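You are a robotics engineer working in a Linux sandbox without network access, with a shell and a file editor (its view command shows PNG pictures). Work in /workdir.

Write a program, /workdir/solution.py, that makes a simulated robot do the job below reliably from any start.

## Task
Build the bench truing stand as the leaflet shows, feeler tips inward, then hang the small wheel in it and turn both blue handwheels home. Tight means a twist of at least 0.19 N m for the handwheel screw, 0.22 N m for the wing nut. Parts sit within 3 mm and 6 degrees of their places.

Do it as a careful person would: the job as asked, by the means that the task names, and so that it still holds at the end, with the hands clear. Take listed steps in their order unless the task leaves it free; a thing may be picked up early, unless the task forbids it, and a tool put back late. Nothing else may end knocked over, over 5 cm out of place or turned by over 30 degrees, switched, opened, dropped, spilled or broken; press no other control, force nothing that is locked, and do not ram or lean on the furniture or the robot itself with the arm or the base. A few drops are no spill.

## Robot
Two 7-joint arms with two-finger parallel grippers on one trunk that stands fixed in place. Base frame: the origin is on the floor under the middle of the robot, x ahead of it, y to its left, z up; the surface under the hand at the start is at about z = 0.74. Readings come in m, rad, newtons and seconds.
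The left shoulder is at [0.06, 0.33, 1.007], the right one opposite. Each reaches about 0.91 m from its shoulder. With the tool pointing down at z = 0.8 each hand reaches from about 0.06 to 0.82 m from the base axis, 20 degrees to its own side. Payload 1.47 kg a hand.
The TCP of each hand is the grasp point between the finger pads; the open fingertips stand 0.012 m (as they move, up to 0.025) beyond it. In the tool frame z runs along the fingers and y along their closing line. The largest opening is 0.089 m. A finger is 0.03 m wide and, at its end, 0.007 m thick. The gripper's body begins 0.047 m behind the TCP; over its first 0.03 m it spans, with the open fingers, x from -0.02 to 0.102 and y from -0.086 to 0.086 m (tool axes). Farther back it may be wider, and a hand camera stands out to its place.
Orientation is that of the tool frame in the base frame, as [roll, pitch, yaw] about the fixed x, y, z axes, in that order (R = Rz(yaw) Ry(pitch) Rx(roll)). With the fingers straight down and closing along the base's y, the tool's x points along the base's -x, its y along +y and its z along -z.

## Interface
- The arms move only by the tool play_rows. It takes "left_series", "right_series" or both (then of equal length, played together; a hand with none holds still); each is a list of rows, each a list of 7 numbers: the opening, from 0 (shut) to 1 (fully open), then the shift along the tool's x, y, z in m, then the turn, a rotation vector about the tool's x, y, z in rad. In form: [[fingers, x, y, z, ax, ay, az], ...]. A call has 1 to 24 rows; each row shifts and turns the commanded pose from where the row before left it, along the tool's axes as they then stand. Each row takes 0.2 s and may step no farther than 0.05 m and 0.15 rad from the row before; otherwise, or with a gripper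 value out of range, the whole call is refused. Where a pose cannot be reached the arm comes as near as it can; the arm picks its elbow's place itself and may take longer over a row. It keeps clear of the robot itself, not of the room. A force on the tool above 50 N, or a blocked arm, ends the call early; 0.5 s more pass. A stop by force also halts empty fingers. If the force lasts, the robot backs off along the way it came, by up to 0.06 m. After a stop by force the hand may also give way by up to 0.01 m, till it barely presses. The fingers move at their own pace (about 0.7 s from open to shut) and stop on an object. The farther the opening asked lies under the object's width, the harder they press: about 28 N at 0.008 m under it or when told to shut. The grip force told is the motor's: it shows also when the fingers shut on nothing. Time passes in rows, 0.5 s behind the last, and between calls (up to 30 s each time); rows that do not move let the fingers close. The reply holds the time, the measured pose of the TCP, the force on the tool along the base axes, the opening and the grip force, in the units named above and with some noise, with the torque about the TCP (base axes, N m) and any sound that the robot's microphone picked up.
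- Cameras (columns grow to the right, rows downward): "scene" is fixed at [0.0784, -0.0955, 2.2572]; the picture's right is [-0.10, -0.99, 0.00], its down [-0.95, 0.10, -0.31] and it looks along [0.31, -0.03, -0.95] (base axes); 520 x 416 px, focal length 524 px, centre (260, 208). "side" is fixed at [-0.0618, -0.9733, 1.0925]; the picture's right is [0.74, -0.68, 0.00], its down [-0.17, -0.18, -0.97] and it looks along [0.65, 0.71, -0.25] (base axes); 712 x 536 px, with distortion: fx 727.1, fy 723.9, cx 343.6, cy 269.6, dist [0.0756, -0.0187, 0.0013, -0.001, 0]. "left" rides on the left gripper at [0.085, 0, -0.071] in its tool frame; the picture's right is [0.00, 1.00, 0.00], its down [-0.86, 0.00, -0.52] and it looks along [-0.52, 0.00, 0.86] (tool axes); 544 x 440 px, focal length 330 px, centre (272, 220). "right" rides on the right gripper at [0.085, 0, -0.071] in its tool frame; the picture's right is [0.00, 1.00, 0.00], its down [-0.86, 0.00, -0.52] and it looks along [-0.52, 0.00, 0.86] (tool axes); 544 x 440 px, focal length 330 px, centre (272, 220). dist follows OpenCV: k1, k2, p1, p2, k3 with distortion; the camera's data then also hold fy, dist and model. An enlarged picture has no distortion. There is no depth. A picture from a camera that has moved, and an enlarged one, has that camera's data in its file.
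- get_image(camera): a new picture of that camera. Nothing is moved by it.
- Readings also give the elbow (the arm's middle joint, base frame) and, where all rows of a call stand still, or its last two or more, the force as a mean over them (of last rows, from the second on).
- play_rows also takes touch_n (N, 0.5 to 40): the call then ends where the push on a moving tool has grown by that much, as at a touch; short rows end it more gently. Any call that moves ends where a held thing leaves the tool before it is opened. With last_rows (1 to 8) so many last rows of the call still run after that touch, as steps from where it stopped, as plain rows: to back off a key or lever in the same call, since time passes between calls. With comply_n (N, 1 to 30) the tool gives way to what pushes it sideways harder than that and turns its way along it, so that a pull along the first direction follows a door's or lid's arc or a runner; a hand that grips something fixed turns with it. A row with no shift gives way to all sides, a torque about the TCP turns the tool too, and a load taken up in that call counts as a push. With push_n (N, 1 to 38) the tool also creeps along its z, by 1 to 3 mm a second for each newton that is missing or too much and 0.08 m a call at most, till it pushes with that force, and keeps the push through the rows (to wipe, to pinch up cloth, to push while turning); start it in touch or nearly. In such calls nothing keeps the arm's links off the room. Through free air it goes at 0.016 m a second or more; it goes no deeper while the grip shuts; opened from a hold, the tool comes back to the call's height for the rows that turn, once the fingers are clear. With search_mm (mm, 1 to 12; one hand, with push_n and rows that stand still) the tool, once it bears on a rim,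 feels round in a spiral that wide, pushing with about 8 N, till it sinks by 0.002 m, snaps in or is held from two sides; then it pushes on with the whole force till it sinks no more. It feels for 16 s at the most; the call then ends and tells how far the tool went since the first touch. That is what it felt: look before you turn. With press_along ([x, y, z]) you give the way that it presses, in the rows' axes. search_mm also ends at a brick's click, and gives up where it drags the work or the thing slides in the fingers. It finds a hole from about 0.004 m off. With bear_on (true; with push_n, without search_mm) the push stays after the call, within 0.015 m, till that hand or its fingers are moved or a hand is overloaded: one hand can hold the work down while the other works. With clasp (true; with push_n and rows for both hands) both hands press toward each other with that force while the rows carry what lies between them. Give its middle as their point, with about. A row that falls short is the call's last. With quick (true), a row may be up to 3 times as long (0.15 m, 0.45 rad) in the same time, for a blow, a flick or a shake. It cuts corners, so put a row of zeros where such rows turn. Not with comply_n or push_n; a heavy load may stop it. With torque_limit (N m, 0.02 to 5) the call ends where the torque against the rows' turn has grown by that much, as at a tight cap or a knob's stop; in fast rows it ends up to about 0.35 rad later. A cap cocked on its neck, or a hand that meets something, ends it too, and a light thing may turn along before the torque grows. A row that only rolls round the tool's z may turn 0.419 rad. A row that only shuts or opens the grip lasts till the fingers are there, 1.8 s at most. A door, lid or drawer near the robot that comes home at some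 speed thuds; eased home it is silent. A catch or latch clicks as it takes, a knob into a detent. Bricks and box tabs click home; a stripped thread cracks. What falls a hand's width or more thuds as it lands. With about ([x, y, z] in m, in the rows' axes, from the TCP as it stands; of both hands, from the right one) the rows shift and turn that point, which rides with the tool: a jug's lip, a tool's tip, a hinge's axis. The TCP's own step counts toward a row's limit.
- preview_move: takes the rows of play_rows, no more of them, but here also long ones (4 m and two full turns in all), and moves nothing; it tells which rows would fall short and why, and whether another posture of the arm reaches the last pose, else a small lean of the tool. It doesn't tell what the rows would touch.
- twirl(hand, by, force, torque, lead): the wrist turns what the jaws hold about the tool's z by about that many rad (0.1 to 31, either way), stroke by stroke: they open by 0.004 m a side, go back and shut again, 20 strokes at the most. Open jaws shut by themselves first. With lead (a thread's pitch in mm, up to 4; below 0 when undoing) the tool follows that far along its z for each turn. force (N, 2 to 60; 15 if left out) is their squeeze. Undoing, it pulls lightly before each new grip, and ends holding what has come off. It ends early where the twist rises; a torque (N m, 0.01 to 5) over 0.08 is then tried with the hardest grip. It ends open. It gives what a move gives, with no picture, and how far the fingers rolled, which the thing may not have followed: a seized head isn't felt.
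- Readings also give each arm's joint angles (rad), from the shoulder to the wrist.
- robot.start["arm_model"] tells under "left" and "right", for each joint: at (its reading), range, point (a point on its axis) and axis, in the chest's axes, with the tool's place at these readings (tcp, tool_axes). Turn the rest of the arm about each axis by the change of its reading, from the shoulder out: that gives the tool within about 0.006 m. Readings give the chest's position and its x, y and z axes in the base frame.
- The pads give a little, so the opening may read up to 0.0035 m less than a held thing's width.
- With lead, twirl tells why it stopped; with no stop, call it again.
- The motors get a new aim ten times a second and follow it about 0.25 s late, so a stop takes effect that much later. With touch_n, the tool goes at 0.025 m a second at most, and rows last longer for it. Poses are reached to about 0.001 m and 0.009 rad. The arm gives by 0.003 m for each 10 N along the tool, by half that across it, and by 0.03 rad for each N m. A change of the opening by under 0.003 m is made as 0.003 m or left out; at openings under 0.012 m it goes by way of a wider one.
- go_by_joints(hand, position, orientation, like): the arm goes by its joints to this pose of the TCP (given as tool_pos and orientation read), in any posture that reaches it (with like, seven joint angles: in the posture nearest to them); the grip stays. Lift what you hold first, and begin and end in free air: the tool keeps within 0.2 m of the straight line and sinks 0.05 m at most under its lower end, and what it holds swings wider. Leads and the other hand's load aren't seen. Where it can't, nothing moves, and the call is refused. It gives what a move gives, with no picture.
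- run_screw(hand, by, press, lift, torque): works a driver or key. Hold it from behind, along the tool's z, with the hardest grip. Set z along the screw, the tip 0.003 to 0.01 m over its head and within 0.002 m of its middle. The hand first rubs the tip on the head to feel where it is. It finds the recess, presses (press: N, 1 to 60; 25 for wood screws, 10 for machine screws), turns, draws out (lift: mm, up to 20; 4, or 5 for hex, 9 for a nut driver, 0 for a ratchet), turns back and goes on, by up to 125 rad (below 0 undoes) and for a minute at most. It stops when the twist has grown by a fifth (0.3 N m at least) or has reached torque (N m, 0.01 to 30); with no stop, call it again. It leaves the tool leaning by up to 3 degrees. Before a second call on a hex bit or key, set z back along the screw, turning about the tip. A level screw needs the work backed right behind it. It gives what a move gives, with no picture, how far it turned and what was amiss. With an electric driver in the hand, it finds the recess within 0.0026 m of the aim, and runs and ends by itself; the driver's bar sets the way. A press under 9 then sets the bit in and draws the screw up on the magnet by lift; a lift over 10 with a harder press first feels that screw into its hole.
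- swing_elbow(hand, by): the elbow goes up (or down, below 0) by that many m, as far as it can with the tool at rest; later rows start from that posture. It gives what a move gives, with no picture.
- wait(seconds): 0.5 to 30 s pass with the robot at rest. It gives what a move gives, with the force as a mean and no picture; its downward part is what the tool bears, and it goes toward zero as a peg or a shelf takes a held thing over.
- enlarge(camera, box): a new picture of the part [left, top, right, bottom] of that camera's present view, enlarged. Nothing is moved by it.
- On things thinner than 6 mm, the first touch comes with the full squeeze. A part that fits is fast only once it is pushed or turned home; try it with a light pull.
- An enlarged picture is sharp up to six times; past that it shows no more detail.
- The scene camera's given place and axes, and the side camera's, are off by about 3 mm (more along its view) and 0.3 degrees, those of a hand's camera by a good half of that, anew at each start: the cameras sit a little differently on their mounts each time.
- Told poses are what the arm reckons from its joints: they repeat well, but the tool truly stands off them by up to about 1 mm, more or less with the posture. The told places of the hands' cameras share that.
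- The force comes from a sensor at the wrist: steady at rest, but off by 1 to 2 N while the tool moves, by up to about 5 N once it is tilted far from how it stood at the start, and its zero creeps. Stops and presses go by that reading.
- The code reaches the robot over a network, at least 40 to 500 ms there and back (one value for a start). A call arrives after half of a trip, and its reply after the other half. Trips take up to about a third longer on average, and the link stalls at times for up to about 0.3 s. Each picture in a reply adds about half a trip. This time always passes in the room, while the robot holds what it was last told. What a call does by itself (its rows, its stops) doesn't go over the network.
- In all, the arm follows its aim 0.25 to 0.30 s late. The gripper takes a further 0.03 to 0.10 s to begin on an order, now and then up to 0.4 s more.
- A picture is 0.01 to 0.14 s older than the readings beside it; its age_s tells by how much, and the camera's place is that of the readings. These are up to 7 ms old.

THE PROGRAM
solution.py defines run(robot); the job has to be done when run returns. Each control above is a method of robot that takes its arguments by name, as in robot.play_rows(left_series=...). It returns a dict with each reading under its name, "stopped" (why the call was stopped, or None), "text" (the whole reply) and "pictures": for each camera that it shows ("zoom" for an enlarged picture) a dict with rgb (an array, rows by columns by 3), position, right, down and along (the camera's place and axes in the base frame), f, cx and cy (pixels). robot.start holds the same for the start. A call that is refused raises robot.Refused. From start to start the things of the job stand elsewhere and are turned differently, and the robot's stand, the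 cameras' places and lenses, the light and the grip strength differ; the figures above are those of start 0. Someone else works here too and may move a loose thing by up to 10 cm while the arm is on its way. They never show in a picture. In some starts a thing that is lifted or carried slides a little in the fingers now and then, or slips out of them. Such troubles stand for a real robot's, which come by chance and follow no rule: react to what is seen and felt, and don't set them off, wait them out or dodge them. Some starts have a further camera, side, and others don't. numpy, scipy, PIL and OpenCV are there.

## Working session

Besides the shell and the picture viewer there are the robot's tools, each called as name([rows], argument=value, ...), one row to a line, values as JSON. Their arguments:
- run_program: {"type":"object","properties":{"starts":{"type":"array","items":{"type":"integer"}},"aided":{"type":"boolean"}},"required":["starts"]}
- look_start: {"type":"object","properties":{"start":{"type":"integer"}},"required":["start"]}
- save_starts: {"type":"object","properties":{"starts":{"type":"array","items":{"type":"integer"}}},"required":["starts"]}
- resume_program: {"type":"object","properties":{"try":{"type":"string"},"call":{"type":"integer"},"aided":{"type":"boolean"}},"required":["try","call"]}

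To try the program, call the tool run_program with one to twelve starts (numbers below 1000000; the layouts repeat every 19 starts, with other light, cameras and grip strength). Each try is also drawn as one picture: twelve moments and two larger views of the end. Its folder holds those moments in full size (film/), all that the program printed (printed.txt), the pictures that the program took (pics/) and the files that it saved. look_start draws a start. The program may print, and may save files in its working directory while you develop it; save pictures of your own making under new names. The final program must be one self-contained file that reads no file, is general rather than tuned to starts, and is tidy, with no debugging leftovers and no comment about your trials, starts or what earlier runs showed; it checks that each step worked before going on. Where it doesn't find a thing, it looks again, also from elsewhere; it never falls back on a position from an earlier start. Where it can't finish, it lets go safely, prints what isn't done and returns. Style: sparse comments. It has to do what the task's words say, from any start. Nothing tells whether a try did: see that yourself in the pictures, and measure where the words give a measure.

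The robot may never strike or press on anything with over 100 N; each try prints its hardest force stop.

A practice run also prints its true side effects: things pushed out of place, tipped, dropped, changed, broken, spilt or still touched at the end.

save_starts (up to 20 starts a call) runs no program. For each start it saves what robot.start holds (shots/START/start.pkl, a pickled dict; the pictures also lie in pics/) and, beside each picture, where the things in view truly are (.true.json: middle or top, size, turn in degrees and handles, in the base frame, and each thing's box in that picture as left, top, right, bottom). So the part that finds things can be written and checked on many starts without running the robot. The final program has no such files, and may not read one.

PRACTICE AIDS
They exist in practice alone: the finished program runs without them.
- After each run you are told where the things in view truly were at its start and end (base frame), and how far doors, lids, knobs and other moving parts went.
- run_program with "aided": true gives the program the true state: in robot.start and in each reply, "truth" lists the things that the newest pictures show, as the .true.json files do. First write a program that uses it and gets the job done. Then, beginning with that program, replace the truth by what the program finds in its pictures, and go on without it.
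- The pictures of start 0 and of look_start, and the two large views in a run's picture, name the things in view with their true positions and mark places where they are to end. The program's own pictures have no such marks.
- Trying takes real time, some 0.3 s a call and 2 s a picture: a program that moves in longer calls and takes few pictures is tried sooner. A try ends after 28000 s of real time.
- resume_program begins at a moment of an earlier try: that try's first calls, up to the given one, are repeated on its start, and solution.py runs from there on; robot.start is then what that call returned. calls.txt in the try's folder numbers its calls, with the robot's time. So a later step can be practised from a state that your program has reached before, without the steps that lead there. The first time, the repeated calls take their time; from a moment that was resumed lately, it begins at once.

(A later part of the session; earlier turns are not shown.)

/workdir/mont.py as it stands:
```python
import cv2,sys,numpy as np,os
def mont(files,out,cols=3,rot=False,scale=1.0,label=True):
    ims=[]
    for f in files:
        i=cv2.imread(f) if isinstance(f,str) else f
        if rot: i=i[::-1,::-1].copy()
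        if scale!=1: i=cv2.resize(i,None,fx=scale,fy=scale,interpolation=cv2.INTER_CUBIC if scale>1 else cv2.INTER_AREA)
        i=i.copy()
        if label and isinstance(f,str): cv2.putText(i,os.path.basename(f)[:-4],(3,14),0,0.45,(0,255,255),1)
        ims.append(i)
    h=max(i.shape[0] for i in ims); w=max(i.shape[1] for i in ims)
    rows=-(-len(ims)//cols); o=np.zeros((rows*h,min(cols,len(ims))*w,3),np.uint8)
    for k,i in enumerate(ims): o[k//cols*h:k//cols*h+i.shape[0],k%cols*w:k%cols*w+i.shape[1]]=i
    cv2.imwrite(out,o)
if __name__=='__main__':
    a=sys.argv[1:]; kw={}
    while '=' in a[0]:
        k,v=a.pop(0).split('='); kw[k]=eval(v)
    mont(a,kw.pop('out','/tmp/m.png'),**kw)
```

```bash
cd /workdir; cat src/f_arm.py; cat dev/rec.py; cat dev/t_mc.py
```

```text
# ---------------------------------------------------------------- the arms

def link_hull(points):
    """Boxes round the forearm and the wrist."""
    a, b = points[:, [3, 5]], points[:, [5, 6]]
    z = (b - a) / np.linalg.norm(b - a, axis=2, keepdims=True)
    x = np.cross(z, Z) + 1e-6
    x /= np.linalg.norm(x, axis=2, keepdims=True)
    hull = np.tile(np.eye(4), (len(points), 2, 1, 1))
    hull[:, :, :3] = np.stack([70 * x, 50 * np.cross(z, x), (b - a) / 2 + 40 * z, (a + b) / 2], 3)
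    return hull


def aimed(eye, target, up):
    """The tool pose whose camera stands at `eye` and looks at `target`."""
    along = np.asarray(target, float) - eye
    return frame(eye, along, np.cross(along, up)) @ inv(MOUNT)


class Arm:
    def __init__(self, robot, side, readings):
        self.robot, self.side, self.readings = robot, side, readings
        chest = pose(1000 * np.array(readings['chest position']), np.array(readings['chest axes']).T)
        self.chain = Chain(readings['arm_model'][side], chest)
        self.lens, self.bias = robot.start['pictures'][side], np.zeros(3)
        self.bias = (camera_of(self.lens) - self.pose @ MOUNT)[:3, 3]
        self.aim, self.opening = self.pose, self.gap
        self.mount, self.white = MOUNT, np.ones(3)
        self.held, self.grip, self.width = None, np.eye(4), 0.0
        outward = np.sign(self.chain.shoulder[1])
        self.berth = frame((330, 500 * outward, 1110), -Z, (1, outward, 0))
        self.parked = False

    def read(self, name):
        return np.array(self.readings[f'{self.side}_{name}'], float)

    @property
    def pose(self):
        R = Rotation.from_euler('xyz', self.read('orientation')).as_matrix()
        return pose(1000 * self.read('tool_pos') + self.bias, R)

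    @property
    def gap(self):
        return 1000 * float(self.read('finger_gap'))

    @property
    def joints(self):
        return self.read('joint angles')

    @property
    def force(self):
        return self.read('wrist_force')

    @property
    def twist(self):
        return -float(self.read('moment') @ self.pose[:3, 2])

    @property
    def hull(self):
        points = self.chain.forward(self.joints[None])[2]
        return np.concatenate([self.pose @ hand_hull(self.gap), link_hull(points)[0]])

    def call(self, name, **arguments):
        try:
            reply = getattr(self.robot, name)(**arguments)
        except self.robot.Refused as refusal:
            raise Trouble(f'the robot refused a move ({refusal})')
        self.readings.update(reply)
        return reply

    def rows(self, path, gaps):
        steps = [inv(a) @ b for a, b in zip([self.aim, *path], path)]
        return [[float(np.clip(g / WIDEST, 0, 1)), *(s[:3, 3] / 1000).tolist(), *rotvec(s).tolist()]
                for s, g in zip(steps, gaps)]

    def play(self, path, gap=None, **options):
        """One row for each pose; gives the reason if the arm stopped early."""
        gaps = np.broadcast_to(self.opening if gap is None else gap, len(path))
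        for i in range(0, len(path), 24):
            part = path[i:i + 24]
            stopped = self.call('play_rows', **{self.side + '_series': self.rows(part, gaps[i:])}, **options)['stopped']
            self.opening = float(gaps[i + len(part) - 1])
            self.arrive(part[-1], stopped or 'push_n' in options)
            if stopped:
                return stopped
        return None

    def take(self, thing):
        self.held, self.grip, self.width = thing, inv(self.pose) @ thing.pose, self.gap

    def arrive(self, goal, gave_way):
        """Notes where the arm now aims, and checks that it still holds what it held."""
        thing, (off, twist) = self.held, apart(goal, self.pose)
        self.aim = self.pose if gave_way or off > 2 or twist > 0.03 else goal
        if thing and self.opening < self.width - 1 and self.gap < 0.65 * self.opening + 0.35 * self.width:
            self.held = None
            if thing.seat is None:
                thing.pose, thing.known = self.pose @ self.grip, False
            raise Slipped(f'the {thing.kind.name} has left the fingers')

    def line(self, goal, pace=30.0, spin=0.14):
        off, twist = apart(self.aim, goal)
        n = int(max(off / pace, twist / spin)) + 1
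        return list(glide(self.aim, goal, np.arange(1, n + 1) / n))

    def move(self, goal, pace=30.0, gap=None):
        self.confirm(goal, self.play(self.line(goal, pace), gap))

    def confirm(self, goal, stopped):
        if stopped or apart(self.pose, goal)[0] > 15:
            raise Trouble(f'the {self.side} arm did not arrive ({stopped})')

    def touch(self, goal, force=3.0, pace=2.0):
        """Creeps toward the goal; tells whether it met something, twice at the same place."""
        for attempt in range(5):
            before, stopped = self.pose, self.play(self.line(goal, pace, 0.03), touch_n=force)
            if not stopped:
                return False
            if 'limit' in stopped or attempt and apart(before, self.pose)[0] < 0.6:
                break
        return True

    def feel(self, along, force=6.0, width=2.5):
        """Feels round for a hole and presses into it."""
        self.play([self.aim] * 2, push_n=force, search_mm=width, press_along=(along @ self.aim[:3, :3]).tolist())

    def probe(self, along):
        """Taps round about with the held thing till it slips into its hole."""
        start, across = moved(self.pose, -3 * along), frame(along, along, Z)[:3, :2]
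        for offset in np.vstack([circle(1.4, 3), circle(1.8, 3, phase=PI), circle(3.2, 7)]):
            self.move(moved(self.pose, along * (along @ (start - self.pose)[:3, 3])), 5)
            self.settle(moved(start, across @ offset))
            self.touch(moved(self.aim, 10 * along), 4, 1.5)
            if along @ (self.pose - start)[:3, 3] > 7:
                return

    def wiggle(self, along, point, swing, force=4.0):
        """Presses while it turns to and fro round that line."""
        path = [turned(self.aim, along * swing * np.sin(a), point) for a in np.linspace(0, 2 * PI, 17)[1:]]
        self.play(path, push_n=force, press_along=(along @ self.aim[:3, :3]).tolist())

    def roll(self, by, step=0.4, lead=0.0, **options):
        """Turns about the tool's z, following a thread of that lead; gives how far it came and why it stopped."""
        start, angles = self.aim, np.linspace(0, by, int(abs(by) / step) + 2)[1:]
        stopped = self.play([start @ turn(Z, a) @ shift(z=lead * a / (2 * PI)) for a in angles], **options)
        return by / 2 + wrap(rotvec(inv(start) @ self.pose)[2] - by / 2), stopped

    def holds_back(self, along):
        """Tells by a light pull whether the held thing is fast."""
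        start = self.pose
        return self.touch(moved(self.aim, 4 * along), 2.5, 0.7) and apart(start, self.pose)[0] < 2.5

    def set_gap(self, gap):
        self.play([self.aim], gap)

    def settle(self, goal, within=0.4):
        """Goes to the goal and takes out what the joints lag behind."""
        for _ in range(3):
            off, twist = apart(self.pose, goal)
            if off < within and twist < 0.006:
                break
            self.aim = self.pose
            self.move(goal, 10)

    def rooms(self, tools, gap, fixed, load=(), points=None):
        """The room left round each box of the hand, of what it carries and of the arm, for each tool pose."""
        hull = np.concatenate([hand_hull(gap), load]) if len(load) else hand_hull(gap)
        moving = tools[:, None] @ hull
        if points is not None:
            moving = np.concatenate([moving, link_hull(points)], 1)
        return room(moving, fixed)

    def clearance(self, tools, gap, fixed, points=None):
        return self.rooms(tools, gap, fixed, points=points).min(1)

    def exits(self, T, count):
        """Poses that lead away from T: straight up, straight back, and up with the wrist tipped toward the shoulder."""
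        inward = unit((self.chain.shoulder - T[:3, 3]) * (1, 1, 0))
        exits = [moved(T, far * way) for way in (Z, -T[:3, 2]) for far in (30, 60, 110, 170, 250)]
        for far in np.geomspace(30, 350, count):
            tipped = turned(T, np.cross(Z, inward) * dice.uniform(-0.2, 1) * far / 350, T[:3, 3])
            exits.append(moved(tipped, far * unit(Z + 0.4 * inward + dice.normal(0, 0.5, 3))))
        return exits

    def route(self, goal, fixed, count):
        """Postures that lead to the goal by free, straight moves of the joints; none if it finds no way."""
        load = self.grip @ self.held.kind.hull if self.held else ()
        lane = [pose((340, y, 1120), self.berth[:3, :3]) for y in range(-450, 451, 150)]
        Q, strain, _ = self.chain.solve(np.array([goal, *self.exits(self.aim, count), *self.exits(goal, count), *lane]))
        if not np.isfinite(strain[0]):
            raise Trouble(f'the {self.side} arm does not reach so far')
        Q[-len(lane):, 6] = (self.joints[6] + Q[0, 6]) / 2
        Q = np.vstack([self.joints, np.clip(Q[np.isfinite(strain)], *self.chain.limits.T)])
        ends, _, points = self.chain.forward(Q[:2])
        given = self.rooms(ends, self.gap, fixed, load, points) - 1.5

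        def risk(Q):
            tools, _, points = self.chain.forward(Q)
            far = np.linalg.norm((tools[:, None, :3, 3] - ends[:, :3, 3]) * (1, 1, 0.2), axis=2)
            wanted = np.minimum((given + 0.2 * np.maximum(far - 20, 0)[..., None]).min(1), 38)
            free = self.rooms(tools, self.gap, fixed, load, points)
            tight = np.max(np.maximum(wanted - free, 0) / (np.abs(free) + 2), 1)
            return np.where(free.min(1) < np.minimum(wanted.min(1), 5), np.inf, 3 * tight)

        risks = risk(Q)
        Q, risks = Q[risks < 20], risks[risks < 20]
        cost = 0.7 + np.linalg.norm((Q[:, None] - Q) * (1, 1, 1, 1, 0.6, 0.6, 0.3), axis=2)
        risks, tested, fresh = np.maximum(risks[:, None], risks), np.full(cost.shape, np.inf), np.ones(cost.shape, bool)
        for share in 0.5, 0.2, 0.8:
            for pairs in np.array_split(np.argwhere(np.triu((risks < 20) & (cost > 1.1))), len(Q) ** 2 // 600 + 1):
                i, j = pairs.T
                risks[i, j] = risks[j, i] = np.maximum(risks[i, j], risk(Q[i] + share * (Q[j] - Q[i])))
        bound = cost + risks
        for attempt in range(600):
            way = cheapest_way(bound)
            legs = [leg for leg in zip(way, way[1:]) if fresh[leg]]
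            if not legs or attempt > 80 and cheapest_way(tested):
                break
            i, j = leg = legs[-(attempt % 2)]
            steps = int(np.abs(Q[j] - Q[i]) @ (60, 70, 30, 55, 30, 40, 16)) + 4
            fresh[leg], tested[leg] = False, cost[leg] + risk(np.linspace(Q[i], Q[j], steps)).max()
            bound[leg] = tested[leg]
        return Q[cheapest_way(tested)]

    def hop(self, goal, joints):
        stopped = self.call('go_by_joints', hand=self.side, position=((goal[:3, 3] - self.bias) / 1000).tolist(),
                            orientation=Rotation.from_matrix(goal[:3, :3]).as_euler('xyz').tolist(),
                            like=joints.tolist())['stopped']
        self.arrive(goal, stopped)
        self.confirm(goal, stopped)

    def travel(self, goal, fixed, gap=None):
        """Goes round the fixed boxes to the goal, in hops that bow but little."""
        if gap is not None and gap < self.opening - 1:
            self.set_gap(gap)
        if max(apart(self.aim, goal)) > 0.01:
            Q = self.route(goal, fixed, 20)
            Q = Q if len(Q) else self.route(goal, fixed, 90)
            if not len(Q):
                raise Trouble(f'the {self.side} arm finds no free way')
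            postures = []
            for a, b in zip(Q, Q[1:]):
                p = self.chain.forward(np.linspace(a, b, 9))[0][:, :3, 3]
                bow = np.linalg.norm(p - np.linspace(p[0], p[-1], 9), axis=1).max()
                postures += list(np.linspace(a, b, int(np.sqrt(bow / 45)) + 2)[1:])
            for T, q in zip([*self.chain.forward(np.array(postures))[0][:-1], goal], postures):
                self.hop(T, q)
        if gap is not None and gap > self.opening + 1:
            self.set_gap(gap)

    def picture(self):
        return self.robot.get_image(camera=self.side)['pictures'][self.side]

    def view(self, picture, gap=None):
        return View(picture, self.side, self.mount, self.white, self.gap if gap is None else gap)

    def look(self, point=None, span=0.0):
        """A picture; with a point, enlarged so that it shows about `span` round it."""
        if point is None:
            return self.view(self.picture())
        q, lens = apply(inv(self.pose @ self.mount), point), self.lens
        size, scale = np.array(lens['rgb'].shape[1::-1]), lens['f'] / max(q[2], 1)
        half = size / 2 * np.clip(2 * span * scale / size[1], 1 / 6, 1)
        middle = np.clip((lens['cx'], lens['cy']) + scale * q[:2], half, size - half)
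        part = np.r_[middle - half, middle + half].round().astype(int).tolist()
        return self.view(self.robot.enlarge(camera=self.side, box=part)['pictures']['zoom'])
import pickle,time,os,sys,traceback,json,glob
np.set_printoptions(precision=2,suppress=True,linewidth=200)
DEV=json.load(open('/workdir/dev/conf.json'))
class Rec:
    def __init__(s,robot):
        s.robot=robot; s.start=robot.start; s.Refused=robot.Refused; s.n=0; s.t=0; s.truth=None; s.rd={k:v for k,v in robot.start.items() if k!='pictures'}; s.shots=[]; s.calls=[]
    def __getattr__(s,name):
        f=getattr(s.robot,name)
        def g(**k):
            s.n+=1; r=f(**k); s.t=r.get('t',s.t)
            s.rd.update({a:b for a,b in r.items() if a!='pictures'})
            s.calls.append(dict(n=s.n,name=name,k=k,stopped=r.get('stopped'),rd={a:b for a,b in r.items() if a.startswith(('left','right')) or a=='t'}))
            if s.n%10==0 or r.get('stopped'): pickle.dump(s.calls,open('calls.pkl','wb'))
            ex={a:b for a,b in r.items() if not a.startswith(('left','right','chest','pictures','text','stopped','truth')) and a!='t' and name not in('preview_move','enlarge','get_image') and 'since the first' not in a and 'stops so far' not in a}
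            st=(r.get('stopped') or '').replace('the force on the tool changed by as much as was asked','touch').split('; the commanded')[0]
            if (st and 'touch' not in st) or ex or name=='twirl' or 'search_mm' in k: note('  reply',name,st[:140],ex or '',[l for l in r['text'].split('\n') if not l.startswith(('left','right','chest','t:','stopped in'))] if name=='twirl' else '')
            if name=='preview_move' and 'fall short' in r['text']: note('  preview',r['text'][:300].replace('\n',' '),np.array(s.rd[list(k)[0][:-7]+'_joint angles']))
            if name in('get_image','enlarge'):
                p=list(r['pictures'].values())[0]
                s.truth=r.get('truth'); s.shots.append(dict(n=s.n,cam=k['camera'],rd={a:b for a,b in s.rd.items() if a!='arm_model'},pic={a:b for a,b in p.items() if a!='rgb'}))
                pickle.dump(s.shots,open('shots.pkl','wb'))
            return r
        return g
REC=JOB=None
NAMES={'base':'stand base','upright':'stand upright','gauge bar':'gauge bar','washer':'stud washer','wing nut':'wing nut','feeler':'rim feeler','handwheel':'handwheel screw','wheel':'small spoked wheel'}
def overlay(view,items,gamma=0.8):
    im=np.ascontiguousarray((255*np.clip(view.image/255,0,1)**gamma).astype(np.uint8)[:,:,::-1])
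    for sh,T in items:
        i,o=visible_edges(sh,T,view,[x for x in items if x[1] is not T]+view.blocks)
        for (u,v),oo in zip(view.project(apply(T,sh.points[i])),o):
            cv2.circle(im,(int((u-.5)*8),int((v-.5)*8)),8,(255,0,255) if oo else (255,255,0),-1,cv2.LINE_AA,3)
    return im
def note(*a,show=None):
    n,t=(REC.n,REC.t) if REC else (0,0)
    line='[%d %.0fs] '%(n,t)+' '.join('%.2f'%x if isinstance(x,(float,np.floating)) else str(x) for x in a).replace('array','')
    if REC is None: print(line); return
    if REC.truth and JOB and a[0] in('aim','set down','mounted','relocate','searched'):
        def err(k,T):
            c=apply(T,k.shape.corners); m=(c.min(0)+c.max(0))/2 if k is not BASE else apply(T,k.shape.middle)
            d=[m-1000*np.array(x['centre']) for x in REC.truth if x['name']==NAMES.get(k.name) and 'centre' in x]
            return min(d,key=norm).round(1) if d else None
        h=[x.held for x in JOB.arms if x.held]
        if a[0] in('aim','set down') and h: line+=' ERR %s'%err(h[0].kind,h[0].pose)
        elif show: k=[k for k in KIT if k.shape is show[1][-1][0]]; line+=' ERR %s'%err(k[0],show[1][-1][1]) if k else ''
        if a[0]=='aim': line+=' B %s'%err(BASE,JOB.bench.base.pose)
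    open('log.txt','a').write(line+'\n')
    if show: cv2.imwrite('ov_%04d_%s.png'%(n,str(a[0]).replace(' ','')),overlay(*show))
KINDS={k.name:k for k in (BASE,LEAFLET,TRAY,UPRIGHT,BAR,WASHER,NUT,FEELER,SCREW,WHEEL,CRADLE,CHOCK)}
def dump_state(job):
    b=job.bench; ix=lambda t:None if t is None else b.things.index(t)
    return dict(n=REC.n,back=b.back,things=[{**t.__dict__,'kind':t.kind.name} for t in b.things],sites=[{k:v for k,v in s.__dict__.items() if k in('done',)}|dict(thing=ix(s.thing)) for s in job.sites],
      arms=[{k:v for k,v in a.__dict__.items() if k not in('robot','readings','chain','held')}|dict(held=ix(a.held)) for a in job.arms],rd={k:v for k,v in job.arms[0].readings.items() if k!='pictures'})
def load_state(robot,st):
    class S: pass
    r=S(); r.start={**st['rd'],'pictures':{a['side']:a['lens'] for a in st['arms']}}
    job=Job(r); b=job.bench; b.back=st.get('back',775)
    for d in st['things']:
        t=Thing(KINDS[d['kind']],d['pose']); t.__dict__.update({k:v for k,v in d.items() if k!='kind'}); b.things.append(t)
    for s,d in zip(job.sites,st['sites']): s.__dict__.update(d); s.thing=None if d['thing'] is None else b.things[d['thing']]; s.done=d.get('done',s.thing is not None)
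    for a,d in zip(job.arms,st['arms']): a.__dict__.update(d); a.robot=robot; a.held=None if d['held'] is None else b.things[d['held']]
    return job
class Enough(BaseException): pass
def checkpoint(job,site):
    k=job.sites.index(site) if isinstance(site,Site) else site
    if REC is None: return
    note('=== site',k); pickle.dump(dump_state(job),open('state_%s_%d.pkl'%(k,REC.n),'wb'))
    if k==DEV.get('until'): raise Enough()
def run(robot):
    global REC,JOB
    REC=Rec(robot)
    if DEV.get('state'):
        st=pickle.load(open(glob.glob('/workdir/runs/'+DEV['state'])[0],'rb')); REC.n=DEV.get('call',st['n']); st['rd'].update({k:v for k,v in robot.start.items() if k!='pictures'}); REC.rd.update(st['rd']); job=load_state(REC,st); note('resumed',st['rd']['t'],robot.start.get('t'))
    else: job=Job(REC)
    JOB=job
    for k in DEV.get('skip',[]): job.sites[k].skip=True
    try:
        exec(open('/workdir/dev/'+DEV['script']).read(),globals()|dict(job=job)) if DEV.get('script') else job.work()
        if not DEV.get('script'): job.withdraw()
    except Enough: pass
    except Exception:
        note(traceback.format_exc()); print('FAILED',traceback.format_exc().split('\n')[-2]); job.withdraw()
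from t_trav import *
import lib
RUNS=['031_start39','031_start40','031_start41','031_start42','031_start43','031_start45','028_start34','028_start35','028_start36','028_start37','028_start38','028_start44']
def staged(rn,k):
    job=job_of(rn+'/state_0_*'); B=job.bench
    for site in job.sites[:k]:
        goal=B.base.pose@site.seat; th=min(B.loose(site.kind),key=lambda t:norm(t.middle-goal[:3,3])); site.thing=th; site.done=True
        th.seat=site.seat@(shift(0,0,-11)@turn(Z,rng.uniform(0,PI)) if site.kind is NUT else shift(0,0,-5) if site.kind is WASHER else np.eye(4)); th.pose=B.base.pose@th.seat
    for a in job.arms: setpose(a,a.berth)
    return job
def drop(job,site,rests=None):
    B=job.bench; kind=site.kind; goal=(B.base.pose@site.seat)[:3,3]; th=min(B.loose(kind),key=lambda t:norm(t.middle-goal))
    while 1:
        p=th.middle+(goal-th.middle)*np.clip(rng.uniform(-0.2,1.2),0,1)+rng.normal(0,25,3); rs=rests or kind.rests[bool(kind.stored):]; r=rng.integers(len(rs))
        z=B.ground(np.r_[p[:2],TABLE+35],th); T=level(*p[:2],z,rng.uniform(0,2*PI))@rs[r]
        if room(moved(T,1.5*Z)@kind.hull,B.hull(th)).min()>0 and p[0]>230: th.pose=T; return th,r
def solve(job,site,th):
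    o=''
    for _ in range(4):
        E=job.ends(site,th); c=plan(job.arms,job.bench,th,np.array([e.cost[0] for e in E]))
        if c is None: return None
        take,put,place=c; o+=take.arm.side[0].upper()+str(site.kind.grips.index(take.grip))
        if put is None: return o
        th.pose=place
    return None
def near(job,th):
    d=sorted((room(moved(th.pose,1.5*Z)@th.kind.hull,t.pose@t.kind.hull,60).min(),t.kind.name[:4]) for t in job.bench.things if t is not th and (t.pose@t.kind.hull)[:,2,3].max()>0)
    return ' '.join('%s%.0f'%(n,x) for x,n in d[:2])
if __name__=='__main__':
  for a in sys.argv[1:]:
    name,n=a.split(':'); rng=np.random.default_rng(5); ks=[k for k,s in enumerate(sites()) if s.kind.name.startswith(name)]; R=[]; t0=time.time(); bad=[]
    for i in range(int(n)):
        rn=RUNS[i%12]; k=rng.choice(ks); job=staged(rn,k); site=job.sites[k]; th,r=drop(job,site); T=th.pose; o=solve(job,site,th); R.append((r,o)); th.pose=T
        for d in range(3):
            if o is None:
                for st,way in drags(job.arms,job.bench,th):
                    T=moved(T,way); low=apply(T,site.kind.shape.corners)[:,2].min(); th.pose=T=moved(T,(job.bench.ground(np.r_[apply(T,site.kind.centre)[:2],low+2],th)-low)*Z); o=solve(job,site,th); th.pose=T; R[-1]=(r,o and 'D'+o); break
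        if o is None: bad.append((rn,k,T)); print('   ',rn[-2:],k,'rest',r,th.middle.round(),'onbase',apply(inv(job.bench.base.pose),th.middle).round(),near(job,th),flush=True)
    pickle.dump(bad,open('/tmp/bad_%s.pkl'%name,'wb'))
    print(name,'fail',{int(r):'%d+%dd/%d'%(sum(o is None for q,o in R if q==r),sum(o is not None and o[0]=='D' for q,o in R if q==r),sum(q==r for q,o in R)) for r in sorted({q for q,_ in R})},'%.0fs'%(time.time()-t0),flush=True)
```

```bash
cd /workdir; cat src/d_wfit.py; cat dev/t_seek.py; sed -n 1,30p dev/lib.py
```

```text
def pulls(shape, T, view, seen, reach):
    """Edge points, how their misses change as they move, the misses, their trust, and the outline found and due."""
    i, outline = seen
    P, normal, miss, strength, weight = match_edges(shape, T, view, i, outline, reach)
    scale = view.scale(P.mean(0))
    Q = (P - view.eye) @ view.pose[:3, :3]
    slope = view.f / Q[:, 2:] * np.c_[normal, -np.sum(normal * Q[:, :2], 1) / Q[:, 2]] @ view.pose[:3, :3].T
    sure = strength * weight / (1 + (miss / max(0.6 * reach * scale, 0.6)) ** 2) ** 2 / max(1, 0.24 * scale) ** 2
    due = weight * (outline == 2)
    return P, slope, miss, sure, np.array([np.sum((strength * due)[np.abs(miss) < max(1.2, 0.6 * scale)]), due.sum()])


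def levers(P, slope, axes):
    return np.c_[slope @ axes[:3, :3], np.cross(P - axes[:3, 3], slope) @ axes[:3, :3]]


def nudge(step):
    return pose(step[:3]) @ turn(step[3:])


def fit(parts, T, views, spread, others=(), reaches=(3, 2, 1.3, 0.9, 0.6), axes=None):
    """Moves the parts, as one body at T, till their edges lie on those of the pictures.

    `spread` tells how far it may plausibly shift along and turn about the axes of the pose `axes`.
    Gives the pose and the share of its outline that the pictures bear out.
    """
    axes = pose(apply(T @ parts[0][1], parts[0][0].middle)) if axes is None else axes
    trust, gone, seen = 1 / np.square(spread), np.zeros(6), {}
    for number, reach in enumerate(reaches):
        H, b, outline = np.diag(trust), -trust * gone, np.array([0.0, 8.0])
        for (v, view), (k, (shape, offset)) in itertools.product(enumerate(views), enumerate(parts)):
            if number % 3 == 0:
                rest = [(s, T @ at) for s, at in parts[:k] + parts[k + 1:]]
                seen[v, k] = visible_edges(shape, T @ offset, view, [*others, *rest, *view.blocks])
            if len(seen[v, k][0]) > 3:
                P, slope, miss, sure, share = pulls(shape, T @ offset, view, seen[v, k], reach)
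                J = levers(P, slope, axes)
                H, b, outline = H + J.T @ (J * sure[:, None]), b + J.T @ (sure * miss), outline + share
        step = np.linalg.solve(H, b)
        T = axes @ nudge(step) @ inv(axes) @ T
        axes, gone = moved(axes, axes[:3, :3] @ step[:3]), gone + step
    return T, outline[0] / outline[1]


def adjust(things, views, mounts):
    """Fits the cameras' seats on the hands, the level things' places and each view's stance to all pictures at once."""
    sides, seats = list(mounts), dict(mounts)
    spread = [(1.7, 1.7, 2.5, 0.005, 0.005, 0.006)] * len(sides) + [(9, 9, 0.1, 0.002, 0.002, 0.1)] * len(things)
    trust = 1 / np.square(spread + [(0.5, 0.5, 0.5, 0.001, 0.001, 0.001)] * len(views))
    gone = np.zeros(trust.shape)
    for reach in (5, 3.5, 2.5, 1.5, 1, 0.8, 0.8):
        H, b = np.diag(trust.ravel()), -(trust * gone).ravel()
        placed = [(t.kind.shape, t.pose) for t in things]
        for v, view in enumerate(views, len(spread)):
            for k, (shape, T) in enumerate(placed + [(s, view.tool @ at) for s, at in fingers(view.gap)]):
                loose = k < len(placed)
                seen = visible_edges(shape, T, view, placed[:k] + placed[k + 1:] + view.blocks if loose else ())
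                if len(seen[0]) > 3 and shape.colour != 'paper':
                    P, slope, miss, sure, _ = pulls(shape, T, view, seen, reach if loose else reach / 2.5)
                    J = np.zeros((len(P), *trust.shape))
                    J[:, sides.index(view.side)] = -levers(P, slope, view.pose)
                    if loose:
                        J[:, len(sides) + k] = levers(P, slope, pose(things[k].middle))
                        J[:, v] = -levers(P, slope, view.tool)
                    J, sure = J.reshape(len(P), -1), sure * (1 if loose else 0.2)
                    H, b = H + J.T @ (J * sure[:, None]), b + J.T @ (sure * miss)
        gone += (steps := np.linalg.solve(H, b).reshape(-1, 6))
        seats = {side: seats[side] @ nudge(step) for side, step in zip(sides, steps)}
        for thing, step in zip(things, steps[len(sides):]):
            thing.pose = pose(thing.middle) @ nudge(step) @ pose(-thing.middle) @ thing.pose
        for view, step in zip(views, steps[len(spread):]):
            view.tool, view.mount = view.tool @ nudge(step), seats[view.side]
    return seats


def fit_kind(kind, guesses, views, spread, others, reaches, axes=None):
    """The best fit from any of the guesses; the first of them is preferred."""
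    fits = [fit([(kind.shape, np.eye(4))], T, views, spread, others, reaches, axes) for T in guesses]
    return max(fits, key=lambda c: c[1] + 0.1 * (c is fits[0]))


def grain_of(image):
    """The edges of a picture, as complex numbers with twice the angle of their normals."""
    light = np.log(image + 25)
    slope = cv2.Sobel(light, cv2.CV_32F, 1, 0) + 1j * cv2.Sobel(light, cv2.CV_32F, 0, 1)
    return np.sum(slope ** 2, 2) / (np.sum(np.abs(slope) ** 2, 2) + 0.15)


def shortlist(parts, T, guesses, view, others, blur, keep):
    """Of many poses near T, some unlike ones in which the parts' edges lie best on those of the picture."""
    rows = []
    for k, (shape, at) in enumerate(parts):
        rest = [(s, T @ offset) for s, offset in parts[:k] + parts[k + 1:]]
        i, outline = visible_edges(shape, T @ at, view, [*others, *rest, *view.blocks])
        rows += list(np.c_[apply(at, shape.points[i]), shape.tangents[i] @ at[:3, :3].T, shape.weights[i] * (1 + outline)])
    if len(rows) < 8:
        return []
    P, tangents, weight = np.split(np.array(rows[::len(rows) // 250 + 1]), (3, 6), 1)
    uv, ahead = (view.project(Q @ guesses[:, :3, :3].transpose(0, 2, 1) + guesses[:, None, :3, 3])
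                 for Q in (P, P + 0.1 * tangents))
    along, blur = (ahead - uv) @ (1, 1j) + 1e-9, blur * view.scale(apply(T, P.mean(0)))
    grain = grain_of(cv2.GaussianBlur(view.image, (0, 0), 0.4 * blur))
    grain = sample(cv2.GaussianBlur(np.dstack([grain.real, grain.imag]), (0, 0), blur), uv) @ (1, 1j)
    score, best = -(np.real(grain * np.abs(along) ** 2 / along ** 2) * view.inside(uv)) @ weight[:, 0], []
    for _ in range(keep):
        best.append(score.argmax())
        score[np.linalg.norm(uv - uv[best[-1]], axis=2).mean(1) < 2.5 * blur] = -np.inf
    return list(guesses[best])


def in_phase(kind, T, views, others):
    """The pose T, turned so that the lobes of a round thing lie as in the pictures."""
    if len(kind.phases) == 1:
        return T
    return max((fit_kind(kind, [T @ spin], views, (3, 3, 3, 0.03, 0.03, 0.03), others, (3, 2, 1.2)) + (T @ spin,)
                for spin in kind.phases), key=lambda c: c[1])[2]


def silhouette(shape, T, project, size, colour=None):
    """2 where the thing has that colour, 1 over the rest of it."""
    mask = np.zeros(size[::-1], np.uint8)
    corners = np.clip(16 * (project(apply(T, shape.corners)) - 0.5), -1e5, 1e5).astype(np.int32)
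    outlines = np.split(corners, np.cumsum([len(piece.corners) for piece in shape.solids]))
    for value, k in sorted((1 + (piece.colour == colour), k) for k, piece in enumerate(shape.solids)):
        cv2.fillConvexPoly(mask, cv2.convexHull(outlines[k]), value, shift=4)
    return mask


def open_part(view, others, colour):
    """1 where the picture shows neither the fingers nor a known thing that could pass for this colour."""
    mask = np.zeros(view.image.shape[:2], np.uint8)
    for shape, T in [*view.blocks, *((s, T) for s, T in others if {colour, 'paper'} & set(s.colours))]:
        mask |= silhouette(shape, T, view.project, view.size)
    return np.float32(1 - cv2.dilate(mask, np.ones((3, 3), np.uint8)))


def coverage(shape, T, views, free):
    """The share of the thing's main colour that the pictures show where it is due."""
    due = [(silhouette(shape, T, view.project, view.size, shape.colour) == 2) * f for view, f in zip(views, free)]
    return sum(np.sum(d * view.likeness(shape.colour)) for d, view in zip(due, views)) / (sum(map(np.sum, due)) + 1)


def blobs(kind, view, free, z):
    """Patches of this kind's colour: their size against the thing's, and their place if they lie at height z."""
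    mask = (view.likeness(kind.shape.colour) * free > 0.5).astype(np.uint8)
    _, _, stats, middles = cv2.connectedComponentsWithStats(cv2.morphologyEx(mask, cv2.MORPH_CLOSE, np.ones((3, 3))))
    places = view.on_plane(middles[1:] + 0.5, z)
    shares = [area / (view.scale(p) * kind.shape.radius) ** 2 for area, p in zip(stats[1:, 4], places)]
    return [(share, p) for p, share in zip(places, shares) if 0.04 < share < 5]


def sweep(kind, view, free, seed, rests, span, yaws=None, keep=2):
    """Tries each rest at each yaw within `span` of the seed, on a level plane laid into the picture."""
    shape = kind.shape
    cell = float(np.clip(shape.radius / 22, 0.7, 5))
    height = seed[2] + apply(rests[0], shape.core)[2]
    margin, reach = int(1.5 * shape.radius / cell) + 4, int(span / cell) + 1
    grid = seed[:2] + cell * np.stack(np.meshgrid(*[np.arange(-margin - reach, margin + reach + 1)] * 2), 2)
    uv = view.project(np.dstack([grid, np.full(grid.shape[:2], height)]))
    blur = max(0.4 * cell * view.scale(seed), 0.3)
    grain = grain_of(sample(cv2.GaussianBlur(view.image, (0, 0), blur), uv))
    like = sample(cv2.GaussianBlur(view.likeness(shape.colour), (0, 0), blur), uv)
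    size, side = [fft.next_fast_len(len(grid), True)] * 2, 2 * margin + 1
    field = fft.rfft2(np.float32([grain.real, grain.imag, like - 0.3] * (view.inside(uv, 2) * sample(free, uv))), size)

    def project(Q):
        return (view.on_plane(view.project(Q), height)[:, :2] - seed[:2]) / cell + margin + 0.5

    found, step = [], 4.5 * cell / shape.radius
    for number, rest in enumerate(rests):
        period = 2 * PI / np.sum(kind.twins[:, :3, :3] @ rest[2, :3] @ rest[2, :3] > 0.9999)
        for yaw in np.arange(0, period, step) if yaws is None else yaws:
            T = level(*seed, yaw) @ rest
            whole = silhouette(shape, T, project, (side, side), shape.colour).astype(np.float32)
            mask, soft = np.maximum(whole - 1, 0), cv2.GaussianBlur(np.sqrt(whole), (0, 0), 1.0)
            rim = cv2.Sobel(soft, cv2.CV_32F, 1, 0) + 1j * cv2.Sobel(soft, cv2.CV_32F, 0, 1)
            rim = rim ** 2 / (np.abs(rim) + 1e-3) / (np.abs(rim).sum() + 1)
            halo = cv2.dilate(mask, np.ones((7, 7))) - mask
            fill = mask / (mask.sum() + 1) - 0.7 * halo / (halo.sum() + 1)
            template = fft.rfft2(np.float32([rim.real, rim.imag, fill]), size)
            response = fft.irfft2(np.sum(field * template.conj(), 0), size)[:2 * reach + 1, :2 * reach + 1].copy()
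            for _ in range(keep if span > 2 * shape.radius else 1):
                _, score, _, at = cv2.minMaxLoc(response)
                found.append((score - 0.01 * number, moved(T, cell * np.r_[np.array(at) - reach, 0])))
                cv2.circle(response, at, int(shape.radius / cell), -1, -1)
    best = []
    for score, T in sorted(found, key=lambda c: -c[0]):
        if len(best) < keep and not any(kind.alike(T, U, 0.5 * shape.radius, 0.5) for _, U in best):
            best.append((score, T))
    if yaws is None:
        for k, (_, T) in enumerate(best):
            p = np.r_[apply(T, shape.core)[:2], seed[2]]
            best[k] = sweep(kind, view, free, p, [moved(T, -p)], 6 * cell, step * np.linspace(-0.9, 0.9, 7), 1)[0]
    return best
from lib import *
for st,ns in (('028_start36/state_trouble_227*',(230,233,237,244)),('028_start37/state_trouble_425*',(432,435,439,449)),('028_start37/state_trouble_255*',(260,263)),('028_start37/state_trouble_555*',(547,555))):
    job=job_of(st); S={s['n']:s for s in load_shots(st.split('/')[0])}; b=job.bench
    th=[t for t in b.loose(NUT) if not t.known] or b.loose(NUT); th=th[0]; th.known=False; views=[]
    for n in ns:
        s=S[n]; arm=job.arms[s['cam']=='right']; v=view_of(s,arm.mount,arm.white); views.append(v)
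        for vs in ([v],views) if len(views)>1 else ([v],):
            t0=time.time(); f=b.search(NUT,vs,th,least=0.0)
            print(n,len(vs),[(apply(T,NUT.shape.middle).round(),T[2,:3].round(1),'%.2f'%b.refine(NUT,T,vs,th,first=1)[0],'cov %.2f'%coverage(NUT.shape,T,vs,[1]*len(vs))) for T in f],'scale %.1f'%v.scale(th.middle),'%.1fs'%(time.time()-t0))
import sys,glob,pickle,json,time
sys.path.insert(0,'/workdir'); sys.path.insert(0,'/workdir/dev')
for f in sorted(glob.glob('/workdir/src/[a-z]_*.py')): exec(compile(open(f).read(),f,'exec'))
from mont import mont
np.set_printoptions(precision=2,suppress=True,linewidth=170)
def tool_of(rd,h): return pose(1000*np.array(rd[h+'_tool_pos']),Rotation.from_euler('xyz',rd[h+'_orientation']).as_matrix())
def load_shots(run):
    run=glob.glob(f'/workdir/runs/{run}*')[0]
    S=pickle.load(open(run+'/shots.pkl','rb'))
    fs=[f for f in sorted(glob.glob(run+'/pics/*.png'),key=lambda f:int(f.split('/')[-1].split('_')[0])) if not f.split('/')[-1].startswith('000_')]
    fs=fs[len(fs)-len(S):] if len(fs)>=len(S) else fs
    for s,f in zip(S,fs): s['pic']['rgb']=cv2.imread(f)[:,:,::-1].copy(); s['file']=f
    return S
def view_of(s,mount=MOUNT,white=(1,1,1)): return View(s['pic'],s['cam'],mount,white,1000*s['rd'][s['cam']+'_finger_gap'])
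def overlay(view,items,others=(),k=1,gamma=0.8):
    im=(255*np.clip(view.image/255,0,1)**gamma).astype(np.uint8)[:,:,::-1]
    im=cv2.resize(im,None,fx=k,fy=k,interpolation=cv2.INTER_CUBIC)
    for sh,T in items:
        i,o=visible_edges(sh,T,view,[x for x in list(items)+list(others) if x[1] is not T]+view.blocks)
        for (u,v),oo in zip(view.project(apply(T,sh.points[i])),o):
            cv2.circle(im,(int((u*k-.5)*8),int((v*k-.5)*8)),7,(255,0,255) if oo else (255,255,0),-1,cv2.LINE_AA,3)
    return im

def calibrated(S,n=7):
    W={h:white_of([s['pic'] for s in S[:n] if s['cam']==h]) for h in('left','right')}
    m=adjust([],[view_of(s,MOUNT,W[s['cam']]) for s in S[:n]],dict(left=MOUNT,right=MOUNT))
    return {h:(m[h],W[h]) for h in W}
def truth_of(start):
    from show_truth import truth
    return truth(start%19)
```

```bash
cd /workdir; for s in 41 42; do echo == $s; grep -n "seek\|TROUBLE\|review" runs/031_start$s*/log.txt | cut -c1-190 | head -40; done; sed -n 1,40p dev/t_trav.py
```

```text
== 41
25:[56 164s] TROUBLE the upright does not go in
32:[67 181s] seek upright [361.  52. 843.] []
33:[69 184s] seek upright [361.  52. 843.] []
34:[71 191s] seek upright [361.  52. 843.] []
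35:[73 197s] seek upright [361.  52. 843.] []
36:[93 234s] review upright 0.00 []
37:[107 263s] review upright 0.00 []
38:[107 263s] TROUBLE the upright is nowhere to be seen
40:[110 272s] seek upright [361.  52. 843.] []
41:[112 276s] seek upright [361.  52. 843.] []
42:[114 280s] seek upright [361.  52. 843.] []
43:[116 287s] seek upright [361.  52. 843.] []
44:[136 323s] review upright 0.00 []
45:[150 350s] review upright 0.00 []
46:[150 350s] TROUBLE the upright is nowhere to be seen
48:[153 359s] seek upright [361.  52. 843.] []
49:[155 363s] seek upright [361.  52. 843.] []
50:[157 367s] seek upright [361.  52. 843.] []
51:[159 370s] seek upright [361.  52. 843.] []
52:[179 404s] review upright 0.00 []
53:[193 432s] review upright 0.00 []
54:[193 432s] TROUBLE the upright is nowhere to be seen
56:[196 440s] seek upright [361.  52. 843.] []
57:[198 446s] seek upright [361.  52. 843.] []
58:[200 451s] seek upright [361.  52. 843.] []
59:[202 458s] seek upright [361.  52. 843.] []
60:[222 494s] review upright 0.00 []
61:[236 520s] review upright 0.00 []
62:[236 520s] TROUBLE the upright is nowhere to be seen
64:[239 529s] seek upright [361.  52. 843.] []
65:[241 532s] seek upright [361.  52. 843.] []
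66:[243 539s] seek upright [361.  52. 843.] []
67:[245 545s] seek upright [361.  52. 843.] []
68:[265 578s] review upright 0.00 []
69:[279 605s] review upright 0.00 []
70:[279 605s] TROUBLE the upright is nowhere to be seen
86:    self.seek(thing)
88:  File "solution.py", line 1634, in seek
== 42
28:[69 133s] TROUBLE the gauge bar has left the fingers
30:[76 145s] seek gauge bar [ 334. -400.  781.] [(([ 332., -400.,  751.]), ([ 0., -0.,  1.]))]
49:[132 231s] TROUBLE the washer has left the fingers
51:[136 237s] seek washer [ 506. -266.  788.] []
52:[143 248s] seek washer [ 506. -266.  788.] []
53:[145 251s] seek washer [ 506. -266.  788.] []
54:[147 254s] seek washer [ 506. -266.  788.] [(([ 514., -270.,  751.]), ([0.09, 0.08, 0.99]))]
75:[204 342s] TROUBLE no hand can bring the washer to its place
77:[207 349s] seek washer [ 514. -270.  751.] [(([ 545., -314.,  751.]), ([ 0., -0.,  1.]))]
93:[249 399s] TROUBLE the washer has left the fingers
95:[252 402s] seek washer [ 544. -317.  780.] [(([ 545., -318.,  751.]), ([-0.,  0.,  1.]))]
137:[368 553s] TROUBLE the washer cannot be taken
152:[401 595s] TROUBLE the washer has left the fingers
154:[404 598s] seek washer [ 540. -315.  780.] [(([ 540., -315.,  751.]), ([-0.,  0.,  1.]))]
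195:[514 744s] TROUBLE the washer cannot be taken
237:[644 907s] TROUBLE the washer cannot be taken
from lib import *
exec(open('/workdir/dev/rec.py').read(),globals())
def setpose(arm,T,q=None,gap=None):
    if q is None: q=arm.chain.solve(T[None])[0][0]
    s=arm.side; arm.readings.update({s+'_tool_pos':(T[:3,3]-arm.bias)/1000,s+'_orientation':Rotation.from_matrix(T[:3,:3]).as_euler('xyz'),s+'_joint angles':q}); arm.aim=T
    if gap is not None: arm.readings[s+'_finger_gap']=gap/1000; arm.opening=gap
ST=[]
def rig(job):
    for arm in job.arms:
        def hop(T,q,arm=arm):
            Q=np.linspace(arm.joints,q,40); tools,_,pts=arm.chain.forward(Q); load=arm.grip@arm.held.kind.hull if arm.held else ()
            ST[-1]['free'].append(arm.rooms(tools,arm.gap,job.obstacles(arm),load,pts).min(1)); ST[-1]['t']+=1+1.1*np.abs(q-arm.joints).max(); ST[-1]['hops']+=1; setpose(arm,T,q)
        def travel(goal,fixed,gap=None,arm=arm,f=arm.travel):
            ST.append(dict(free=[],t=0,hops=0)); t0=time.time()
            try: f(goal,fixed,gap)
            finally: ST[-1]['cpu']=time.time()-t0
        arm.hop=hop; arm.travel=travel; arm.set_gap=lambda g,arm=arm:setpose(arm,arm.aim,arm.joints,g)
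def dry(job):
    B=job.bench; out=[]; rig(job)
    def go(arm,T,gap=None,tag=''):
        try: job.go(arm,T,gap)
        except Trouble as e: out.append('FAIL(%s %s)'%(tag,e)); setpose(arm,T,gap=gap)
    for k,site in enumerate(job.sites):
        if site.done: continue
        goal=B.base.pose@site.seat; kind=site.kind; o=kind.name[:2]+':'; st=None
        if not B.loose(kind): out.append('none'); continue
        for _ in range(4):
            try: th,E,(take,put,place)=job.choose(site)
            except Trouble as e: o+='NOPLAN'; th=B.loose(kind)[0]; [setattr(t,'known',True) for t in B.things]; break
            arm=take.arm; g=kind.grips.index(take.grip); o+=arm.side[0].upper()+str(g); G=take.grip
            go(arm,take.hover,G.width+G.slack,'take%d'%k); setpose(arm,take.tool,gap=G.width); arm.take(th); setpose(arm,moved(take.tool,kind.lift*Z))
            if put is None: st=E[job.arms.index(arm)].stance(0,g); break
            go(arm,moved(put.tool,kind.lift*Z),None,'put%d'%k); arm.held=None; th.pose=place; setpose(arm,put.hover,gap=G.width+G.slack)
        if st:
            go(arm,moved(st.tool,(site.entry+9+22*site.axis[2])*B.base.pose[:3,:3]@site.axis),None,'hi%d'%k); go(arm,moved(st.tool,(site.entry+9)*B.base.pose[:3,:3]@site.axis),None,'mount%d'%k); arm.held=None; setpose(arm,st.hover,gap=G.width+G.slack)
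        th.seat=site.seat@(shift(0,0,-11) if kind is NUT else shift(0,0,-5) if kind is WASHER else np.eye(4)); th.pose=B.base.pose@th.seat
        if kind is SCREW:
            sp=min((Spin(a,kind,goal,B.hull(th)) for a in job.arms),key=lambda s:s.least); o+='s%.0f'%sp.least
            go(sp.arm,sp.stance().hover,68,'spin%d'%k); setpose(sp.arm,sp.stance().hover@turn(Z,dice.random()*sp.stroke))
        out.append(o)
```

```bash
cd /workdir; ./mm 4 0.7 031_start41/ov_0067* 031_start41/ov_0069* 031_start41/ov_0071* 031_start41/ov_0073* 031_start42/ov_0136* 031_start42/ov_0143* 031_start42/ov_0145* 031_start42/ov_0147*; ls runs/031_start41*/state* runs/031_start42*/state*
```

```text
['ov_0067_seek.png', 'ov_0069_seek.png', 'ov_0071_seek.png', 'ov_0073_seek.png', 'ov_0136_seek.png', 'ov_0143_seek.png', 'ov_0145_seek.png', 'ov_0147_seek.png']
runs/031_start41/state_0_14.pkl
runs/031_start41/state_trouble_107.pkl
runs/031_start41/state_trouble_150.pkl
runs/031_start41/state_trouble_193.pkl
runs/031_start41/state_trouble_236.pkl
runs/031_start41/state_trouble_279.pkl
runs/031_start41/state_trouble_56.pkl
runs/031_start42/state_0_14.pkl
runs/031_start42/state_1_34.pkl
runs/031_start42/state_2_60.pkl
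runs/031_start42/state_3_113.pkl
runs/031_start42/state_4_176.pkl
runs/031_start42/state_5_204.pkl
runs/031_start42/state_trouble_132.pkl
runs/031_start42/state_trouble_204.pkl
runs/031_start42/state_trouble_249.pkl
runs/031_start42/state_trouble_368.pkl
runs/031_start42/state_trouble_401.pkl
runs/031_start42/state_trouble_514.pkl
runs/031_start42/state_trouble_644.pkl
runs/031_start42/state_trouble_69.pkl
```

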